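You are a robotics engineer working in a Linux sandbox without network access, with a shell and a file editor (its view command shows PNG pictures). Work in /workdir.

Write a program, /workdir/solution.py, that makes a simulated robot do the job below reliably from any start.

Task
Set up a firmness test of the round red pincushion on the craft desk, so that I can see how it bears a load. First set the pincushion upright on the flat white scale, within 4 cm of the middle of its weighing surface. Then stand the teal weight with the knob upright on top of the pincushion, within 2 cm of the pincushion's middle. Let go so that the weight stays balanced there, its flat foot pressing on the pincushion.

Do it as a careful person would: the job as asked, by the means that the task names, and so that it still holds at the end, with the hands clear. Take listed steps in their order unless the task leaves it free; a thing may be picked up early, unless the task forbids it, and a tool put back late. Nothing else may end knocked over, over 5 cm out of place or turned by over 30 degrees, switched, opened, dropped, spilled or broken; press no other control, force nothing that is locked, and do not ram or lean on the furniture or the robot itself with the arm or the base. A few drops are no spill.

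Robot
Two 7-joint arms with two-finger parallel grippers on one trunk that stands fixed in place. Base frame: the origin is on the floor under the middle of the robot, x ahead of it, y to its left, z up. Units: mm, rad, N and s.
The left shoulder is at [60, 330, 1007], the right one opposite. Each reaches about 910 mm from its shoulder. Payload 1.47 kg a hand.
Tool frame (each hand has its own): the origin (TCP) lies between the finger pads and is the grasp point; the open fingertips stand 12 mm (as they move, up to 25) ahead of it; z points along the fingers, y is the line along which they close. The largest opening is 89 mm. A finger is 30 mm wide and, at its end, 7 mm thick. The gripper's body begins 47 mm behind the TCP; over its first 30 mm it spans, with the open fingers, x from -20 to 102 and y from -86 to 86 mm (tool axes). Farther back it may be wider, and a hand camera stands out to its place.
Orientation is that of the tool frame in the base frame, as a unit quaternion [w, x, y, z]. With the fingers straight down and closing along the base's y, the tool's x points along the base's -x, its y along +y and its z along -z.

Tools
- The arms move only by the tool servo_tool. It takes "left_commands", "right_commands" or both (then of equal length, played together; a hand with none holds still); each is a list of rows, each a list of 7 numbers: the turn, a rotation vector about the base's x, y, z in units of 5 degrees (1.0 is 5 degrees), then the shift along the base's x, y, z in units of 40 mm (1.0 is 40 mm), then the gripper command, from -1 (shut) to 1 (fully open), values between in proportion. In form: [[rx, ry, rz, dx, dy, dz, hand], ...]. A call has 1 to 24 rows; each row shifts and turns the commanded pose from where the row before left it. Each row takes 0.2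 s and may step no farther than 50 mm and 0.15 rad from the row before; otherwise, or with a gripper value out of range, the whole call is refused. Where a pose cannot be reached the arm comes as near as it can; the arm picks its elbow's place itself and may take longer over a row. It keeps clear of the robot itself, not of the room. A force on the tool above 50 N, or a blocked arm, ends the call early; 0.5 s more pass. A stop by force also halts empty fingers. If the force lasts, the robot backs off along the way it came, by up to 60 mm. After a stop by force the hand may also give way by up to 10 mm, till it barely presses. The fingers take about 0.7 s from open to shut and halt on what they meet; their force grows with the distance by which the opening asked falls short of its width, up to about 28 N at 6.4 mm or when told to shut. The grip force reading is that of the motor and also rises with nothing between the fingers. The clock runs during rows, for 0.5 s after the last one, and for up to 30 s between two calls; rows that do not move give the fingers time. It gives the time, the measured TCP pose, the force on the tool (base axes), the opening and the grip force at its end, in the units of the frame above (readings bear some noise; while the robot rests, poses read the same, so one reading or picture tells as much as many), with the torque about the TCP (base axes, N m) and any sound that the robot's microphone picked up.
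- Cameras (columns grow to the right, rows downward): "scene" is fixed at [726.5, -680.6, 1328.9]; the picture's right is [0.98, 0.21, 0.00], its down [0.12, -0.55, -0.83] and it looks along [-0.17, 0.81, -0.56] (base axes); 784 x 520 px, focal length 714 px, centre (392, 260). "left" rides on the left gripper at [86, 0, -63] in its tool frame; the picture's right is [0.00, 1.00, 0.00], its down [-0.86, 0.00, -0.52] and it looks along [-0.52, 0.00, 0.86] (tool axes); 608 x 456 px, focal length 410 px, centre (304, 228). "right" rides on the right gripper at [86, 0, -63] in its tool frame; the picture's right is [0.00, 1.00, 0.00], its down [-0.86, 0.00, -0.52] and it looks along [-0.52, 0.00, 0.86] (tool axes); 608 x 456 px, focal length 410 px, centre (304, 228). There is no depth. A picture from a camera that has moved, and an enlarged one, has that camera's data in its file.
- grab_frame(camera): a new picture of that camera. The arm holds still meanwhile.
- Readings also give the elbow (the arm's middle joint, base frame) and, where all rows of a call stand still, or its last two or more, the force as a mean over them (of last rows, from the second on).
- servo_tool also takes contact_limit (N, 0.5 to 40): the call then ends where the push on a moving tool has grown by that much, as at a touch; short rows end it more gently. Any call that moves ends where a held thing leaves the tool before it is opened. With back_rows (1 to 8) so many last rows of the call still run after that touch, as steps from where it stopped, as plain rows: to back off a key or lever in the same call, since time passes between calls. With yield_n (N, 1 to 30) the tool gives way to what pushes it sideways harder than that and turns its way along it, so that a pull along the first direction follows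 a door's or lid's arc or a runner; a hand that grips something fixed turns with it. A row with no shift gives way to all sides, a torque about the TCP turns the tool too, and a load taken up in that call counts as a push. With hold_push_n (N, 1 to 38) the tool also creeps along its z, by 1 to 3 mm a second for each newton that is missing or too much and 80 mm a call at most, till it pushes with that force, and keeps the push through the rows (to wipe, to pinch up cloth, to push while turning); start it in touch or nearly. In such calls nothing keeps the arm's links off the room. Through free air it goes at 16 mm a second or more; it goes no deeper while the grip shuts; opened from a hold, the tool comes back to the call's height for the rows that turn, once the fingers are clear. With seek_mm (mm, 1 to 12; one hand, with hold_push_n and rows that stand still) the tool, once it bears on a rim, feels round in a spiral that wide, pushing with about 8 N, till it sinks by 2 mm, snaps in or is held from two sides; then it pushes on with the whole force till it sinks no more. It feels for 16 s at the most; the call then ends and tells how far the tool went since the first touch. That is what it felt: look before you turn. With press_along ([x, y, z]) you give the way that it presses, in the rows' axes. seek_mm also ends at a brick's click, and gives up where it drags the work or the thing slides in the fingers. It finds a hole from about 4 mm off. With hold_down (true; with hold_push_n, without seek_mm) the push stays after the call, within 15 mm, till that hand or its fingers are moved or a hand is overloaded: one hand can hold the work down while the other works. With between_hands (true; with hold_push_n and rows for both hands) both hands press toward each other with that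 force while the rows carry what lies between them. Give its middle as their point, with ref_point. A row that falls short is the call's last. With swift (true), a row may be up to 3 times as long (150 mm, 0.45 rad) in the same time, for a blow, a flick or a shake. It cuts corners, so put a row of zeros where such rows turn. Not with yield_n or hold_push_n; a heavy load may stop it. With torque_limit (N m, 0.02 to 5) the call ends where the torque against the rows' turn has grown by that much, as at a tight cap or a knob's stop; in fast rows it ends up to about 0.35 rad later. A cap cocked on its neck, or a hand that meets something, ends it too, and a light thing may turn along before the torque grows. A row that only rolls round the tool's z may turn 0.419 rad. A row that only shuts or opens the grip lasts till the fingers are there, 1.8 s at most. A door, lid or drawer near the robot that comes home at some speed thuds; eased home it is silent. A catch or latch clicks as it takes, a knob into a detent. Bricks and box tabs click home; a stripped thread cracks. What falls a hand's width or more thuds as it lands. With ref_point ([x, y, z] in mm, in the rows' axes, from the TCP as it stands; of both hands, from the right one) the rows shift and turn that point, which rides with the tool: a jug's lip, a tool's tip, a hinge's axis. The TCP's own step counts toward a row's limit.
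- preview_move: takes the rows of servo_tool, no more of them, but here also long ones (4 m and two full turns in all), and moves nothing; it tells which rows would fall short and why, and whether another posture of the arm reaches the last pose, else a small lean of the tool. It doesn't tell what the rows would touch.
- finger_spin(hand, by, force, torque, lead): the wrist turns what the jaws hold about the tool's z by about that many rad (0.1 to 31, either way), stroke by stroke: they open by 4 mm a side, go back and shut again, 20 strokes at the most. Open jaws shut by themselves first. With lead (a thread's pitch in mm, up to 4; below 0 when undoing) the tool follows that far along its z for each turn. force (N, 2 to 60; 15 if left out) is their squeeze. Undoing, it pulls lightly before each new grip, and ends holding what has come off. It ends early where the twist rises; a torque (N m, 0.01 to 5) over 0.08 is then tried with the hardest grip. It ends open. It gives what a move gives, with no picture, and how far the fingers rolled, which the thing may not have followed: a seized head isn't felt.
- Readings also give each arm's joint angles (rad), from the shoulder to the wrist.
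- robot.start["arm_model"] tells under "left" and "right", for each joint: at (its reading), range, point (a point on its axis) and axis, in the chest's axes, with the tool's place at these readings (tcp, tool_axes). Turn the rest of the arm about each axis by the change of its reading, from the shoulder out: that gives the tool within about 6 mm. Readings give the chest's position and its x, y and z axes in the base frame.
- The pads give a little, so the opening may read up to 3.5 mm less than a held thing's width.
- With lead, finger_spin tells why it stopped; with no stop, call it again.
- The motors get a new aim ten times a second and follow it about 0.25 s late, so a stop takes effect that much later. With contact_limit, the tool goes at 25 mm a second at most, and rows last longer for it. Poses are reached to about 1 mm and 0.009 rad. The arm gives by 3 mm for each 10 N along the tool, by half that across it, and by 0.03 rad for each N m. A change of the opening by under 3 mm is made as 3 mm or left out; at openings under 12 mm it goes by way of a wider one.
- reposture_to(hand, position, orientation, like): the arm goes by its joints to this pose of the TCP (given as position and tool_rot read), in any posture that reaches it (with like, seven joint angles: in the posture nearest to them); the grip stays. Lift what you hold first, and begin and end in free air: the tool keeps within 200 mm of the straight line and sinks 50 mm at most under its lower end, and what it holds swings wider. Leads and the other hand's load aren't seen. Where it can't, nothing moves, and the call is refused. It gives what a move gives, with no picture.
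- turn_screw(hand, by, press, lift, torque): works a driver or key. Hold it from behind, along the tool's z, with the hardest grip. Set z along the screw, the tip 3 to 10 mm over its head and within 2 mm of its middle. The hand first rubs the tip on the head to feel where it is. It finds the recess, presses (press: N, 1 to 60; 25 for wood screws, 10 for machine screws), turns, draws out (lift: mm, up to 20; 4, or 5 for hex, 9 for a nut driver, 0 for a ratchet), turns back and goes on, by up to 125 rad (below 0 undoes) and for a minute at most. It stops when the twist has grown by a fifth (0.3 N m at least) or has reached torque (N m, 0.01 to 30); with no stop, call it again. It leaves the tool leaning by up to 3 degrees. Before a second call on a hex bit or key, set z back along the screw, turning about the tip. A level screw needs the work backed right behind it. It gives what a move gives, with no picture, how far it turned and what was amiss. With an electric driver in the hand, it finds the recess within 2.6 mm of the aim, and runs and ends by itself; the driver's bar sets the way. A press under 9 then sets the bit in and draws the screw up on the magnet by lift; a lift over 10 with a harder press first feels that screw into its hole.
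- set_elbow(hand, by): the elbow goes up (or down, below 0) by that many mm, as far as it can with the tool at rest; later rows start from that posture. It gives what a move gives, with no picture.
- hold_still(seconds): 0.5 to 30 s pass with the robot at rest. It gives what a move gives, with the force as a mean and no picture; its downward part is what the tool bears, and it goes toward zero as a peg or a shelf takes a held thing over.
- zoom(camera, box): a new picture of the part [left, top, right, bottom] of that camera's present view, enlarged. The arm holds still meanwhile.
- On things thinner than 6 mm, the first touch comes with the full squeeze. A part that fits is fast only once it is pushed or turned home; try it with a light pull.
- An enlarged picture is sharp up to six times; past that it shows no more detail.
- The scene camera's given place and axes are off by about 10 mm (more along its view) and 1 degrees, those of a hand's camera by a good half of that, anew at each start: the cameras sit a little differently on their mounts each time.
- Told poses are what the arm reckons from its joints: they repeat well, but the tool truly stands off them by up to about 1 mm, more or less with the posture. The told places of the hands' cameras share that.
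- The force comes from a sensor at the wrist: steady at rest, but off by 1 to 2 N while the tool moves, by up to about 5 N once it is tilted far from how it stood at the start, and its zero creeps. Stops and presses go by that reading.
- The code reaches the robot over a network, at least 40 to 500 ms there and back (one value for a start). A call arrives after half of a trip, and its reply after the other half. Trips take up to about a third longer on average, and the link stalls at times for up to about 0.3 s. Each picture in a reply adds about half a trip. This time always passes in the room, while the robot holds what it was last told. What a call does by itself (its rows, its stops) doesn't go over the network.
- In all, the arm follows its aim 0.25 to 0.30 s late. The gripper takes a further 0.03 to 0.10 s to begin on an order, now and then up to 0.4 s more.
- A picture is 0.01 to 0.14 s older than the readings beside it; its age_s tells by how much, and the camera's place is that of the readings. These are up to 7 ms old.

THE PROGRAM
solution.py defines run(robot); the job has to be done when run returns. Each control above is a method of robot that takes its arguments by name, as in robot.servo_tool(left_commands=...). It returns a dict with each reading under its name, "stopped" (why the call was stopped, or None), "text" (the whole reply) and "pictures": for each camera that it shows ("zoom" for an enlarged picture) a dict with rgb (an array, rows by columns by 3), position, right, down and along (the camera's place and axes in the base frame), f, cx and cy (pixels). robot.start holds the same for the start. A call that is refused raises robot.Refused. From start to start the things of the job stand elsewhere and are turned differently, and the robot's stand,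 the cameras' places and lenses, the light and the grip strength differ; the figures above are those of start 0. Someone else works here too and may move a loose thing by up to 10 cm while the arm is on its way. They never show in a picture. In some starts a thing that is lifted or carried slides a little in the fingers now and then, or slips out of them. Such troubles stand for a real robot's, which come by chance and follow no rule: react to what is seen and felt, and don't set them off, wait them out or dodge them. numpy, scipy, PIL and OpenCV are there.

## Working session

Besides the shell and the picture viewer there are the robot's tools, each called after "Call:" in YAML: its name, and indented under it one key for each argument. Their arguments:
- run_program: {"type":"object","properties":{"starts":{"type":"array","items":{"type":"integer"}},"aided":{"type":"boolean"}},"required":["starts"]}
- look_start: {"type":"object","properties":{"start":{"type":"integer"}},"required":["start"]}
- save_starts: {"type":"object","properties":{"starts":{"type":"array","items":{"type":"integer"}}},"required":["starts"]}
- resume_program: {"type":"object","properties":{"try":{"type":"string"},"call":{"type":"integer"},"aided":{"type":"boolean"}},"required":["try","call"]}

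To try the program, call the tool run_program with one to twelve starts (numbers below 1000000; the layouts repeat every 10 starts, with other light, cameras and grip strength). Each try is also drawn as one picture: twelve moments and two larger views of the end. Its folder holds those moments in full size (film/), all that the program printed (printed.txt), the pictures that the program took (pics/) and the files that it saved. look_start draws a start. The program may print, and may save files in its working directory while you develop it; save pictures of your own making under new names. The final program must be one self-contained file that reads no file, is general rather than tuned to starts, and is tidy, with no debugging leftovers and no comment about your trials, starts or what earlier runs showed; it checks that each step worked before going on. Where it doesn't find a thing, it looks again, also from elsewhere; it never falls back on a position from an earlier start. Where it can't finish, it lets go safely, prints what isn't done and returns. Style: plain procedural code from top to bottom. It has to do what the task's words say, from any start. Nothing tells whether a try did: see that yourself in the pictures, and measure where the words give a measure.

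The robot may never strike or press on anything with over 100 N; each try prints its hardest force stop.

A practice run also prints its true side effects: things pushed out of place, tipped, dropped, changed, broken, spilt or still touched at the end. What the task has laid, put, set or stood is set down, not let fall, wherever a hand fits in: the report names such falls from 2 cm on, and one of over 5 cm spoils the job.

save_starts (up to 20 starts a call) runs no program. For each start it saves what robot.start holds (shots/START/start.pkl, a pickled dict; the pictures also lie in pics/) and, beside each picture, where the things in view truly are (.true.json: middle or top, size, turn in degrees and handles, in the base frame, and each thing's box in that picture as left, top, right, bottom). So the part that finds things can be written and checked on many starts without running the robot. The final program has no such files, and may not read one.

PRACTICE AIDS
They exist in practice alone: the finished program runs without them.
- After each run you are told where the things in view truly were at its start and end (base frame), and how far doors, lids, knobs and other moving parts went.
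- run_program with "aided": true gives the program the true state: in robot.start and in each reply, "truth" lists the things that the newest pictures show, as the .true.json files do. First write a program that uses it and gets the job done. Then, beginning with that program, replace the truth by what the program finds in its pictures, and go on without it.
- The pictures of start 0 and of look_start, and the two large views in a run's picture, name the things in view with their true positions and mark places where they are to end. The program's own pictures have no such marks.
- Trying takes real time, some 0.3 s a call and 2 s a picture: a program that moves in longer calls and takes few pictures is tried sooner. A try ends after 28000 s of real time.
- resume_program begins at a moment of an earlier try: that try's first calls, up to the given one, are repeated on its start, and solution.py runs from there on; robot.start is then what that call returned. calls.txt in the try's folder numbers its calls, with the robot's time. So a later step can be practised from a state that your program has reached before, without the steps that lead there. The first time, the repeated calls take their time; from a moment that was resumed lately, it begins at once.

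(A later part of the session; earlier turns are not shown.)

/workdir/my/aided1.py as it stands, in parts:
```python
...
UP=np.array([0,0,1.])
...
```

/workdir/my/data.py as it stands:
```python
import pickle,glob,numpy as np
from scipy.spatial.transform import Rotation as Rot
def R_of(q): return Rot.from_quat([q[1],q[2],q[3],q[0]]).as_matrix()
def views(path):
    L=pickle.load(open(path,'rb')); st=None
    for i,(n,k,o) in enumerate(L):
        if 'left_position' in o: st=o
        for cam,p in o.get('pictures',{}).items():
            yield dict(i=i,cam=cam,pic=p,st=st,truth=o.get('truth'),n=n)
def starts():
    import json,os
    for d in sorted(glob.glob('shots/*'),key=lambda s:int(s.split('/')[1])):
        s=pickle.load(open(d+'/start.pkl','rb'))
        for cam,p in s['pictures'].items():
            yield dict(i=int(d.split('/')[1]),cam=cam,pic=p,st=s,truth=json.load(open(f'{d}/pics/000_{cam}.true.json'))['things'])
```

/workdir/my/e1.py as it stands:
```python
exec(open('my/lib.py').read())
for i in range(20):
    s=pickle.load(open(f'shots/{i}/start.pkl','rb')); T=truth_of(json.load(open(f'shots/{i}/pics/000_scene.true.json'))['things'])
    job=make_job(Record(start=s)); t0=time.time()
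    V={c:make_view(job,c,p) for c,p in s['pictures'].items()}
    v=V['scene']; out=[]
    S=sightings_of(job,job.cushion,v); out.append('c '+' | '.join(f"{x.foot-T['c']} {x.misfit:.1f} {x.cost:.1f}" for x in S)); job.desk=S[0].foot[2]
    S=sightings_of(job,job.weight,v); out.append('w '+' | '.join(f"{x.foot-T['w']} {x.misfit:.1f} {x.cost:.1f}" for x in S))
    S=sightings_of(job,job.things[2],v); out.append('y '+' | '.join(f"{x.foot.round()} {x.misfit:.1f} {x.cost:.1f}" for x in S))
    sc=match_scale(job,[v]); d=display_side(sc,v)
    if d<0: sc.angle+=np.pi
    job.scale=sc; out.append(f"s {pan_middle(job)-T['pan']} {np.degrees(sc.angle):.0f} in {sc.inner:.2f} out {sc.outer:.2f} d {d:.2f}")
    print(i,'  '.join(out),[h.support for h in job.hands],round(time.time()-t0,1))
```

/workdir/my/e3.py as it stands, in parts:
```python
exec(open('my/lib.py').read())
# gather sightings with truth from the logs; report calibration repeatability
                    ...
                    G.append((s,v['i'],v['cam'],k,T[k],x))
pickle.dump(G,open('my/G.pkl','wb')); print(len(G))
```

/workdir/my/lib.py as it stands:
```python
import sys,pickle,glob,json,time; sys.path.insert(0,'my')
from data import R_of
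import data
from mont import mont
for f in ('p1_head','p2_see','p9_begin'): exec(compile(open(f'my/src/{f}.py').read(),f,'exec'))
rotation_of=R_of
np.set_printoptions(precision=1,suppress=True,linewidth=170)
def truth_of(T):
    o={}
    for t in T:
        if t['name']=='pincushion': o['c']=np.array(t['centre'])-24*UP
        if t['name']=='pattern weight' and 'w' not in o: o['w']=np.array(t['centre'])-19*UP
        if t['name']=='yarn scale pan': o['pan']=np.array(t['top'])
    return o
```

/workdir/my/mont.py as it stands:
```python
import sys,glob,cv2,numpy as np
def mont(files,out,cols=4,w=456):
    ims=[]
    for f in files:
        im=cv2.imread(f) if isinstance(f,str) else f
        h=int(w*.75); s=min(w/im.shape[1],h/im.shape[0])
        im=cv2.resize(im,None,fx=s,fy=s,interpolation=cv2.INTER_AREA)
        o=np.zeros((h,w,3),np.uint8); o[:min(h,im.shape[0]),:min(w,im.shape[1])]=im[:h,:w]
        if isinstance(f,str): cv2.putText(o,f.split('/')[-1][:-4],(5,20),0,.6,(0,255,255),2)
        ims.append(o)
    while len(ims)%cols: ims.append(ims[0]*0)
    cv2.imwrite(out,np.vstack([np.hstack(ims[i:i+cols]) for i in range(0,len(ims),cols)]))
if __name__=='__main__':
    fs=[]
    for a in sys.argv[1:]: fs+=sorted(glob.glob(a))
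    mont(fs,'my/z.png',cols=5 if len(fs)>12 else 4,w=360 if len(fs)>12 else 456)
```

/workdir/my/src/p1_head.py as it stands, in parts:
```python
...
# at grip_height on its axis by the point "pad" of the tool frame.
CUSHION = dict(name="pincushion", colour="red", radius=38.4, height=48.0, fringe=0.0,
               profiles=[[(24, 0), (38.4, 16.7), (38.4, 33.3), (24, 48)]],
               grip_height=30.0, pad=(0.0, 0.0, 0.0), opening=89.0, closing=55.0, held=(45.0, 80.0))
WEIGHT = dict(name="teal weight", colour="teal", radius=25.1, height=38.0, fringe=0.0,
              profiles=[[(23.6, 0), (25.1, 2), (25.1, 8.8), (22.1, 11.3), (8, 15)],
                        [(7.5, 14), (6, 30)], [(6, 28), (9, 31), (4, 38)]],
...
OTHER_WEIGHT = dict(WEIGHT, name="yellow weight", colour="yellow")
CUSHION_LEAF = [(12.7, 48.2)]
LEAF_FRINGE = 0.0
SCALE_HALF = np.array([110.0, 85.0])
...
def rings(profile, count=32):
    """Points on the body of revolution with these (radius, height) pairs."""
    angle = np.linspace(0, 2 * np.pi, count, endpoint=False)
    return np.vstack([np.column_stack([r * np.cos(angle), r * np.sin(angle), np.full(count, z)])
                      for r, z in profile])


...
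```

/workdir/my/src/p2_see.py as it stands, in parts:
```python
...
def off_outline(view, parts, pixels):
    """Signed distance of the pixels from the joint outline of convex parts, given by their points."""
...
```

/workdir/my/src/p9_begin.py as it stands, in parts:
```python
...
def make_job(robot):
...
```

```bash
cd /workdir; cat > my/e4.py <<'EOF'
exec(open('my/lib.py').read())
G=pickle.load(open('my/G.pkl','rb'))
job=make_job(Record(start=pickle.load(open('shots/0/start.pkl','rb'))))
def rep(tag):
  for k,th in (('c',job.cushion),('w',job.weight)):
    R=[]
    for s,i,cam,kk,T,x in G:
        if kk!=k or x.whole<.8: continue
        f,_,m=fit(th,[x],T,UP,100); f2,_,m2=fit(th,[x],T,UP,.1); R.append(np.r_[np.linalg.norm(T-x.view.position),f-T,m,(f2-T)[:2]])
    R=np.array(R)
    for lo,hi in ((0,150),(150,215),(215,320),(320,900)):
        r=R[(R[:,0]>lo)&(R[:,0]<=hi)]
        if len(r): print(tag,k,lo,hi,len(r),'mean',r[:,1:4].mean(0),'sd',r[:,1:4].std(0),'max',np.abs(r[:,1:4]).max(0),'misfit',np.round([np.median(r[:,4]),r[:,4].max()],2).tolist(),'fixed z max',np.abs(r[:,5:]).max(0))
rep('before')
# shape fit: free xy per sighting, z true
def shape_res(q):
    out=[]
    c=[rings([(q[0],0),(q[1],q[2]),(q[1],48-q[2]),(24,48)])]; l=[rings([(q[4],48.2)])]
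    w=[rings([(q[6]-1.5,0),(q[6],2),(q[6],q[8]),(q[6]-3,q[8]+2.5),(8,15)]),rings([(7.5,14),(6,30)]),rings([(6,28),(q[9],31),(4,38)])]
    for j,(s,i,cam,k,T,x) in enumerate(G):
        if x.whole<.8: continue
        T=T+XY[j]; px=(T-x.view.position)@x.view.axes[:,2]/x.view.f
        if k=='c':
            out.append(px*(off_outline(x.view,[T+p for p in c],x.outline)+q[3]))
            if x.leaf is not None: out.append(px*(off_outline(x.view,[T+p for p in l],x.leaf)+q[5]))
        else: out.append(px*(off_outline(x.view,[T+p for p in w],x.outline)+q[7]))
    return np.concatenate(out+[(q-q0)/1.5])
XY=[(fit(job.cushion if k=='c' else job.weight,[x],T,UP,.1)[0]-T)*FLAT for s,i,cam,k,T,x in G]
q0=np.array([24,38.4,16.7,0,12.7,1,26,1.5,8.8,9.5])
q=least_squares(shape_res,q0,loss='soft_l1',f_scale=.7).x; print(np.round(q,2).tolist())
job.cushion.parts=[rings([(q[0],0),(q[1],q[2]),(q[1],48-q[2]),(24,48)])]; job.cushion.fringe=q[3]; CUSHION_LEAF=[(q[4],48.2)]; LEAF_FRINGE=q[5]
job.weight.parts=[rings([(q[6]-1.5,0),(q[6],2),(q[6],q[8]),(q[6]-3,q[8]+2.5),(8,15)]),rings([(7.5,14),(6,30)]),rings([(6,28),(q[9],31),(4,38)])]; job.weight.fringe=q[7]
rep('after')
EOF
export OMP_NUM_THREADS=1 OPENBLAS_NUM_THREADS=1; time python my/e4.py
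```

```text
before c 150 215 23 mean [ 0.3 -0.1  2.2] sd [1.2 0.7 5.7] max [ 4.4  1.6 20.5] misfit [0.84, 1.0] fixed z max [2.6 2.2]
before c 215 320 33 mean [-0.5  0.1  0.4] sd [1.3 0.8 4.1] max [ 4.9  1.9 21. ] misfit [0.79, 0.99] fixed z max [7.2 2.7]
before c 320 900 12 mean [ 1.2  0.2 -3.1] sd [3.8 1.5 2.6] max [10.7  2.8  7.2] misfit [0.95, 1.14] fixed z max [7.5 3. ]
before w 0 150 3 mean [-0.9  0.3 -1.7] sd [0.1 0.5 1.1] max [1. 1. 3.] misfit [0.17, 0.21] fixed z max [0.8 0.6]
before w 150 215 31 mean [-0.5 -0.  -0.2] sd [0.9 0.7 0.9] max [2.2 2.2 2.1] misfit [0.12, 0.25] fixed z max [2.2 2.1]
before w 215 320 24 mean [-0.7 -0.1 -1.7] sd [1.5 1.1 2. ] max [3.9 3.2 6.8] misfit [0.16, 0.26] fixed z max [4.1 3.1]
before w 320 900 12 mean [ 11.3  -0.1 -11.8] sd [11.   4.3  8.8] max [32.5  8.8 34.2] misfit [0.32, 0.48] fixed z max [11.1  4.3]
[24.88, 38.85, 14.69, 0.9, 13.78, 1.85, 25.52, 0.86, 8.32, 9.07]
after c 150 215 23 mean [ 0.3 -0.   1.3] sd [1.2 0.6 5.7] max [ 4.2  1.6 19.5] misfit [0.79, 0.93] fixed z max [2.2 2.1]
after c 215 320 33 mean [-0.4  0.1  0.3] sd [1.2 0.8 4. ] max [ 4.9  1.9 20.6] misfit [0.78, 0.99] fixed z max [7.1 2.7]
after c 320 900 12 mean [-1.7 -0.2 -0. ] sd [3.  1.2 1.5] max [9.7 2.8 2.6] misfit [0.89, 0.97] fixed z max [7.1 3. ]
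after w 0 150 3 mean [-1.1  0.3 -1.7] sd [0.  0.6 1.1] max [1.2 1.1 3. ] misfit [0.16, 0.19] fixed z max [0.9 0.7]
after w 150 215 31 mean [-0.6 -0.   0. ] sd [0.9 0.7 0.9] max [2.3 2.2 2. ] misfit [0.12, 0.22] fixed z max [2.3 2.2]
after w 215 320 24 mean [-0.8 -0.   0.4] sd [1.4 1.  1.9] max [4.1 3.  4.2] misfit [0.16, 0.24] fixed z max [4.1 3.1]
after w 320 900 12 mean [ 3.2  0.3 -1.8] sd [4.8 2.  5.2] max [14.3  4.8 17.7] misfit [0.35, 0.56] fixed z max [10.9  4.2]
real	0m4.894s
user	0m4.848s
sys	0m0.044s
```

```bash
cd /workdir; python - <<'EOF'
p='my/src/p1_head.py'; s=open(p).read()
s=s.replace('radius=38.4, height=48.0, fringe=0.0,','radius=38.8, height=48.0, fringe=0.9,').replace('radius=25.1, height=38.0, fringe=0.0,','radius=25.5, height=38.0, fringe=0.9,')
s=s.replace('[[(24, 0), (38.4, 16.7), (38.4, 33.3), (24, 48)]]','[[(24.9, 0), (38.8, 14.7), (38.8, 33.3), (24, 48)]]')
s=s.replace('[(23.6, 0), (25.1, 2), (25.1, 8.8), (22.1, 11.3), (8, 15)]','[(24, 0), (25.5, 2), (25.5, 8.3), (22.5, 10.8), (8, 15)]')
s=s.replace('CUSHION_LEAF = [(12.7, 48.2)]\nLEAF_FRINGE = 0.0','CUSHION_LEAF = [(13.8, 48.2)]\nLEAF_FRINGE = 1.8')
open(p,'w').write(s)
EOF
cat > my/e5.py <<'EOF'
exec(open('my/lib.py').read())
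G=pickle.load(open('my/G.pkl','rb'))
job=make_job(Record(start=pickle.load(open('shots/0/start.pkl','rb'))))
for s,i,cam,k,T,x in G:
    th=job.cushion if k=='c' else job.weight
    f,_,m=fit(th,[x],T,UP,100); d=np.linalg.norm(T-x.view.position)
    if d<320 and (np.abs(f-T).max()>3.5 or m>1.2): print(s,i,cam,k,T,round(d),f-T,round(m,2),round(x.whole,2),x.leaf is None)
EOF
export OMP_NUM_THREADS=1 OPENBLAS_NUM_THREADS=1; python my/e5.py; python my/e1.py | sed 's/np.int64//g'
```

```text
1 32 left c [739.   0. 760.] 257 [ 4.8  1.8 20.8] 0.96 1.0 False
1 34 left c [739.   0. 760.] 173 [ 4.2  0.5 19.6] 0.93 1.0 False
1 36 left c [739.   0. 760.] 135 [ 3.   0.1 -1.8] 2.05 0.45 True
1 50 left c [701. 296. 778.] 188 [ 3.2  1.4 19.6] 0.87 1.0 False
2 12 right c [ 868. -145.  760.] 131 [ 0.1  0.4 -4.6] 1.11 0.53 False
2 32 left c [630. 132. 778.] 293 [-0.8  2.3 -5.3] 1.2 0.57 False
3 12 right c [805. -59. 760.] 132 [-0.4  0.4 -2.4] 1.37 0.54 False
5 12 left c [805. -96. 760.] 140 [ 1.2 -0.9 -1.9] 1.7 0.51 False
6 12 right c [841. -79. 760.] 128 [ 0.7  0.1 -1.7] 1.38 0.52 False
6 56 right w [ 770. -298.  760.] 274 [ 1.2 -0.4  3.5] 0.13 1.0 True
7 8 right w [ 667. -200.  760.] 283 [-0.7 -0.4 -3.8] 0.24 1.0 True
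9 8 right c [ 898. -147.  760.] 254 [-1.5 -1.8 -4.6] 0.78 1.0 False
9 12 right c [ 898. -147.  760.] 134 [ 0.7 -1.1 -3. ] 1.27 0.54 False
9 28 right c [748.  80. 778.] 257 [-0.9 -1.9 -3.7] 0.76 1.0 False
9 30 right w [ 732. -356.  760.] 276 [-4.2 -0.8  0.9] 0.16 1.0 True
10 12 right c [852. -33. 760.] 141 [ 1.6  0.2 -3.1] 1.75 0.5 False
10 25 right c [852. -34. 760.] 141 [ 1.4  0.7 -4.4] 1.38 0.54 False
10 41 right c [701. 115. 778.] 262 [-0.1  0.7 -4.3] 0.66 1.0 False
0 c [ 4.1 -3.2 12.1] 0.8 1.1  w [ 5.2 13.4 -4.6] 0.3 0.3  y [ 706. -223.  757.] 0.7 1.3  s [10.  -8.  12.1] 90 in 0.94 out 0.82 d -0.06 [(63), (55)] 0.7
1 c [-8.7  6.8  1.8] 0.8 0.8 | [-950.8 1286.4 -239. ] 2.0 4.5  w [-23.3   9.2 -14.6] 0.4 0.4  y [674. -54. 738.] 0.8 0.8  s [-10.    7.    1.8] 90 in 0.93 out 0.89 d -0.12 [20, (55)] 0.7
2 c [  8.3 -10.9  40. ] 0.8 0.8  w [-3.1 -0.2 22. ] 0.4 0.4  y [ 624. -222.  782.] 0.4 0.4  s [ 24.1 -15.   40. ] 87 in 0.86 out 0.40 d 0.03 [(57), (60)] 0.7
3 c [  1.9 -14.4  10. ] 0.9 1.0  w [-5.4 -7.4  4.5] 0.4 0.4  y [ 688. -220.  755.] 0.7 0.7  s [  4.1 -24.   10. ] 87 in 0.90 out 0.94 d 0.07 [(51), (59)] 0.8
4 c [-8.   3.  13.5] 0.8 2.9  w [ 8.7 -2.5  9.5] 0.4 0.4  y [692. 395. 784.] 0.6 0.6  s [-9.3 -0.7 13.5] 135 in 0.93 out 0.88 d -0.11 [(36), (22)] 0.7
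5 c [  9.5   0.3 -33.5] 0.9 0.9  w [  6.9  -3.5 -39. ] 0.5 0.5  y [ 853. -255.  746.] 0.7 0.7  s [ 11.    5.  -33.5] 90 in 0.98 out 0.69 d -0.06 [(56), (49)] 0.7
6 c [18.9 -0.7  1.1] 0.9 3.0  w [  7.5  21.1 -22.2] 0.2 0.2  y [ 828. -189.  728.] 0.7 0.7  s [ 21.  -10.    1.1] 90 in 0.90 out 0.92 d -0.06 [(60), (69)] 0.7
7 c [10.   0.9  1.1] 0.8 0.8  w [ 9.6 -1.7 -5.8] 0.4 0.4  y [ 759. -292.  764.] 0.4 0.4  s [10.  -2.   1.1] 90 in 0.92 out 0.81 d -0.04 [(43), (60)] 0.7
8 c [12.2  3.1 27.7] 1.1 1.6 | [ 146.8 -504.3  472.9] 1.3 4.7  w [-2.6 23.7  4.8] 0.4 0.4  y [ 689. -101.  755.] 0.8 0.8  s [20.9 -1.  27.7] 93 in 0.89 out 0.85 d -0.05 [(66), (50)] 0.8
9 c [  7.4 -10.7 -24. ] 0.8 0.8  w [  5.2 -16.1 -21.7] 0.5 0.5  y [ 751. -253.  775.] 0.5 0.5  s [  2.9 -10.  -24. ] 93 in 0.95 out 0.66 d -0.04 [(59), (61)] 0.7
10 c [  8.5 -10.4   9.3] 0.8 0.9  w [ -8.1   3.4 -13.4] 0.4 0.4  y [ 705. -241.  763.] 0.3 0.3  s [ 15.  -18.    9.3] 90 in 0.92 out 0.89 d -0.06 [(48), (61)] 0.8
11 c [15.9 10.2 19.6] 0.8 0.8  w [ 6.4 -5.2  6.3] 0.5 0.6  y [718. -44. 784.] 0.6 0.6  s [15.  12.  19.6] 90 in 0.90 out 0.85 d -0.08 [(39), (60)] 0.7
12 c [-15.4 -11.7   5.8] 0.9 1.0  w [-21.2  -6.2  -5.2] 0.3 0.3  y [ 615. -234.  766.] 0.4 0.4  s [-19.1 -25.    5.8] 93 in 0.92 out 0.60 d -0.09 [(64), (61)] 0.7
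13 c [-2.   4.3  8.1] 1.1 1.1 | [-249.  -358.8  482.4] 2.2 4.2 | [   4.7 -386.9  546.4] 2.7 5.1  w [-10.2  11.4  -4.1] 0.3 0.3  y [ 690. -204.  757.] 0.6 0.6  s [0.  1.  8.1] 90 in 0.92 out 0.90 d -0.10 [(75), (40)] 0.8
14 c [-4.5 -3.2 24.2] 1.0 1.1  w [-1.3  3.4 11.2] 0.3 0.3  y   s [-4.3 -0.7 24.2] 135 in 0.90 out 0.96 d -0.06 [(53), 20] 0.7
15 c [-9.9  0.7 -9.2] 0.8 0.8  w [ -8.1   5.6 -17.6] 0.3 1.7  y [ 836. -265.  748.] 0.4 0.4  s [-14.   -5.   -9.2] 90 in 0.90 out 0.93 d -0.12 [(63), (55)] 0.7
16 c [-1.8 19.9 10.6] 0.8 0.8  w [-8.6 15.6  6.5] 0.7 0.9  y [ 821. -194.  776.] 0.8 1.2  s [ 1.  15.  10.6] 90 in 0.91 out 0.82 d -0.10 [20, (61)] 0.7
17 c [-0.  14.3  7.9] 0.7 0.7  w [-17.6   0.6  -8.2] 0.5 0.5  y [ 737. -293.  759.] 0.5 0.5  s [ 5.  13.   7.9] 90 in 0.90 out 0.89 d -0.12 [(56), (56)] 0.7
18 c [ 10.5 -19.5  11.3] 0.8 2.0  w [  2.7   3.2 -10.4] 0.3 0.3  y [ 707. -134.  760.] 0.5 0.5  s [ 15.  -31.   11.3] 90 in 0.89 out 0.90 d -0.08 [(58), (62)] 0.8
19 c [ 8.6  2.4 22.9] 0.7 0.7  w [ 7.3 -6.3 13.9] 0.4 0.4  y [ 752. -279.  769.] 0.4 0.4  s [ 7.   0.  22.9] 90 in 0.91 out 0.91 d -0.07 [(53), (58)] 0.7
```

```bash
cd /workdir; cat > my/e6.py <<'EOF'
import pickle,numpy as np
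for s in (1,2,3,5,6,7,8,9,10):
    L=pickle.load(open(f'runs/005_start{s}/log.pkl','rb')); out=[]
    for n,k,o in L:
        if n!='servo_tool': continue
        h='left' if 'left_commands' in k else 'right'; w=(k[h+'_commands'][-1][6]+1)*44.5
        t=f"{w:.0f}:{o[h+'_width']:.1f}/{o[h+'_grip_force']:.1f}"+('!' if o['stopped'] and 'left the' in o['stopped'] else 'T' if o['stopped'] else '')
        if w<88: out.append(t)
    print(s,' '.join(out))
L=pickle.load(open(f'runs/005_start10/log.pkl','rb'))
for n,k,o in L:
    if n=='servo_tool' and o['stopped']: print(o['stopped']); 
print([o['text'] for n,k,o in L if n=='servo_tool' and o['stopped']][0])
EOF
python my/e6.py
```

```text
1 58:60.5/4.8 58:59.9/7.0 58:59.9/7.4 58:59.9/6.8 58:59.9/7.4 58:59.9/7.1T 58:59.9/10.3 58:61.3/12.1 58:59.9/6.7 58:59.9/7.0 58:59.9/6.0 58:59.6/9.6T 50:50.1/0.0 50:50.1/0.0 0:18.8/27.8 0:18.8/27.6 0:18.8/28.3 0:18.8/28.3 0:18.8/28.0 0:18.8/27.3T 50:50.1/0.0 50:50.1/0.0
2 58:60.8/6.7 58:61.2/7.9 58:60.8/6.4 58:60.8/6.3 58:60.8/6.8 58:60.8/6.9T 50:49.9/0.1 50:49.9/0.0 0:19.9/27.7 0:19.9/28.0 0:19.9/28.3 0:19.9/27.3 0:19.9/27.7 0:19.9/27.8T 50:49.9/0.1 50:49.9/0.2
3 58:63.2/12.2 58:61.2/7.2 58:60.9/6.4 58:60.9/5.9 58:60.9/5.8 58:60.9/6.8T 50:50.0/0.0 50:50.0/0.1 0:18.7/24.6 0:18.7/25.3 0:18.7/25.2 0:0.0/18.3! 50:50.3/0.0 50:50.3/0.1 0:18.4/25.1 0:18.4/24.9 0:18.4/25.1 0:18.4/24.5 0:18.4/24.1 0:18.4/25.0T 50:50.0/0.1 50:50.0/0.1
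5 58:62.4/11.2 58:60.3/7.9 58:60.0/6.9 58:60.0/6.2 58:60.0/6.9 58:60.0/7.7T 50:49.5/0.1 50:49.5/0.1 0:19.2/27.6 0:19.2/27.9 0:19.2/28.1 0:19.2/28.2 0:19.2/28.0 0:19.2/27.8T 50:49.5/0.1 50:49.5/0.0
6 58:60.0/8.4 58:61.2/7.0 58:60.4/6.0 58:60.4/5.4 58:60.4/6.2 58:60.4/6.0T 58:66.0/16.4 58:61.5/9.8 58:60.4/6.6 58:60.4/6.5 58:60.4/6.2 58:60.4/6.8T 50:50.0/0.1 50:50.0/0.0 0:20.1/21.0 0:20.1/20.9 0:20.1/20.8 0:20.1/20.6 0:20.1/21.5 0:20.1/20.9T 50:50.3/0.1 50:50.3/0.0 50:50.0/0.0 50:50.0/0.0 0:18.4/20.2 0:18.4/21.4 0:18.4/20.6 0:18.4/21.0 0:18.4/21.0 0:18.4/21.1T 50:50.0/0.1 50:50.0/0.0
7 58:62.4/12.2 58:60.8/10.7 58:60.3/8.9 58:60.8/9.1 58:60.8/9.8 58:60.8/9.4T 50:50.0/0.0 50:50.0/0.1 0:19.2/27.7 0:19.2/27.6 0:18.8/28.0 0:18.8/27.8 0:18.8/27.8 0:18.8/27.8T 50:50.0/0.1 50:50.0/0.0
8 58:59.1/10.9 58:60.5/9.1 58:59.9/8.1 58:59.9/8.2 58:59.9/8.0 58:60.5/8.4T 50:49.6/0.1 50:49.6/0.1 50:49.6/0.0 50:49.6/0.0 0:18.8/28.0 0:18.8/27.4 0:18.8/27.9 0:18.8/27.3 0:18.8/27.1 0:18.8/27.8T 50:50.1/0.0 50:50.1/0.0
9 58:60.4/5.7 58:60.4/6.2 58:60.0/4.8 58:60.0/4.3 58:60.0/4.9 58:60.0/4.9T 50:49.8/0.0 50:49.8/0.0 0:19.8/28.3 0:19.8/27.7 0:19.8/27.7 0:19.8/27.8 0:19.8/28.1 0:19.8/27.6T 50:50.2/0.1 50:50.2/0.2
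10 58:62.3/8.9 58:61.2/6.8 58:57.4/0.2! 58:60.4/5.7 58:60.4/5.4 58:59.7/5.7 58:59.7/5.2 58:59.7/5.8 58:59.7/5.8T 50:50.2/0.0 50:50.2/0.1 0:19.4/22.8 0:19.4/22.9 0:19.4/23.1 0:0.0/18.6! 50:49.8/0.0 50:49.8/0.0 0:18.2/22.8 0:18.2/22.4 0:18.2/22.8 0:0.0/16.7! 50:49.8/0.0 50:49.8/0.1 0:18.2/22.6 0:18.2/22.2 0:18.2/22.8 0:18.2/22.8 0:18.2/22.9 0:18.2/23.0T 50:50.2/0.1 50:50.2/0.1
stopped in row 4 (right hand): the held thing left the tool; the commanded pose is now the measured one
stopped in row 7 (right hand): the force on the tool changed by as much as was asked; the commanded pose now lies on the row's line, as far along as the tool got
stopped in row 4 (left hand): the held thing left the tool; the commanded pose is now the measured one
stopped in row 11 (left hand): the held thing left the tool; the commanded pose is now the measured one
stopped in row 7 (left hand): the force on the tool changed by as much as was asked; the commanded pose now lies on the row's line, as far along as the tool got
time_s: 24.5
left_position: [360.4, 249.7, 1084.2]
left_tool_rot: [0.001, 1.0, 0.002, -0.002]
left_wrist_force: [0.1, 0.0, -0.4]
left_ft_torque: [0.0, 0.01, 0.0]
left_width: 88.9
left_grip_force: 0.0
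left_joint angles: [0.152, -0.565, 0.077, 2.218, 0.044, 1.491, 0.216]
left_elbow: [-52.1, 342.8, 1282.1]
right_position: [851.3, -33.0, 833.4]
right_tool_rot: [-0.075, 0.892, 0.16, 0.417]
right_wrist_force: [0.6, -0.2, 0.4]
right_ft_torque: [-0.03, 0.07, -0.01]
right_width: 57.4
right_grip_force: 0.2
right_joint angles: [0.393, 1.145, -0.038, 1.08, 0.14, 0.044, -0.098]
right_elbow: [326.8, -221.0, 1080.1]
right joints allow a turn about the tool's z of: [3.665, -3.665]
chest position: [0.0, 0.1, 1007.0]
chest axes: [[1.0, 0.0, 0.0], [0.0, 1.0, 0.0], [0.0, 0.0, 1.0]]
stopped in row 4 (right hand): the held thing left the tool; the commanded pose is now the measured one
```

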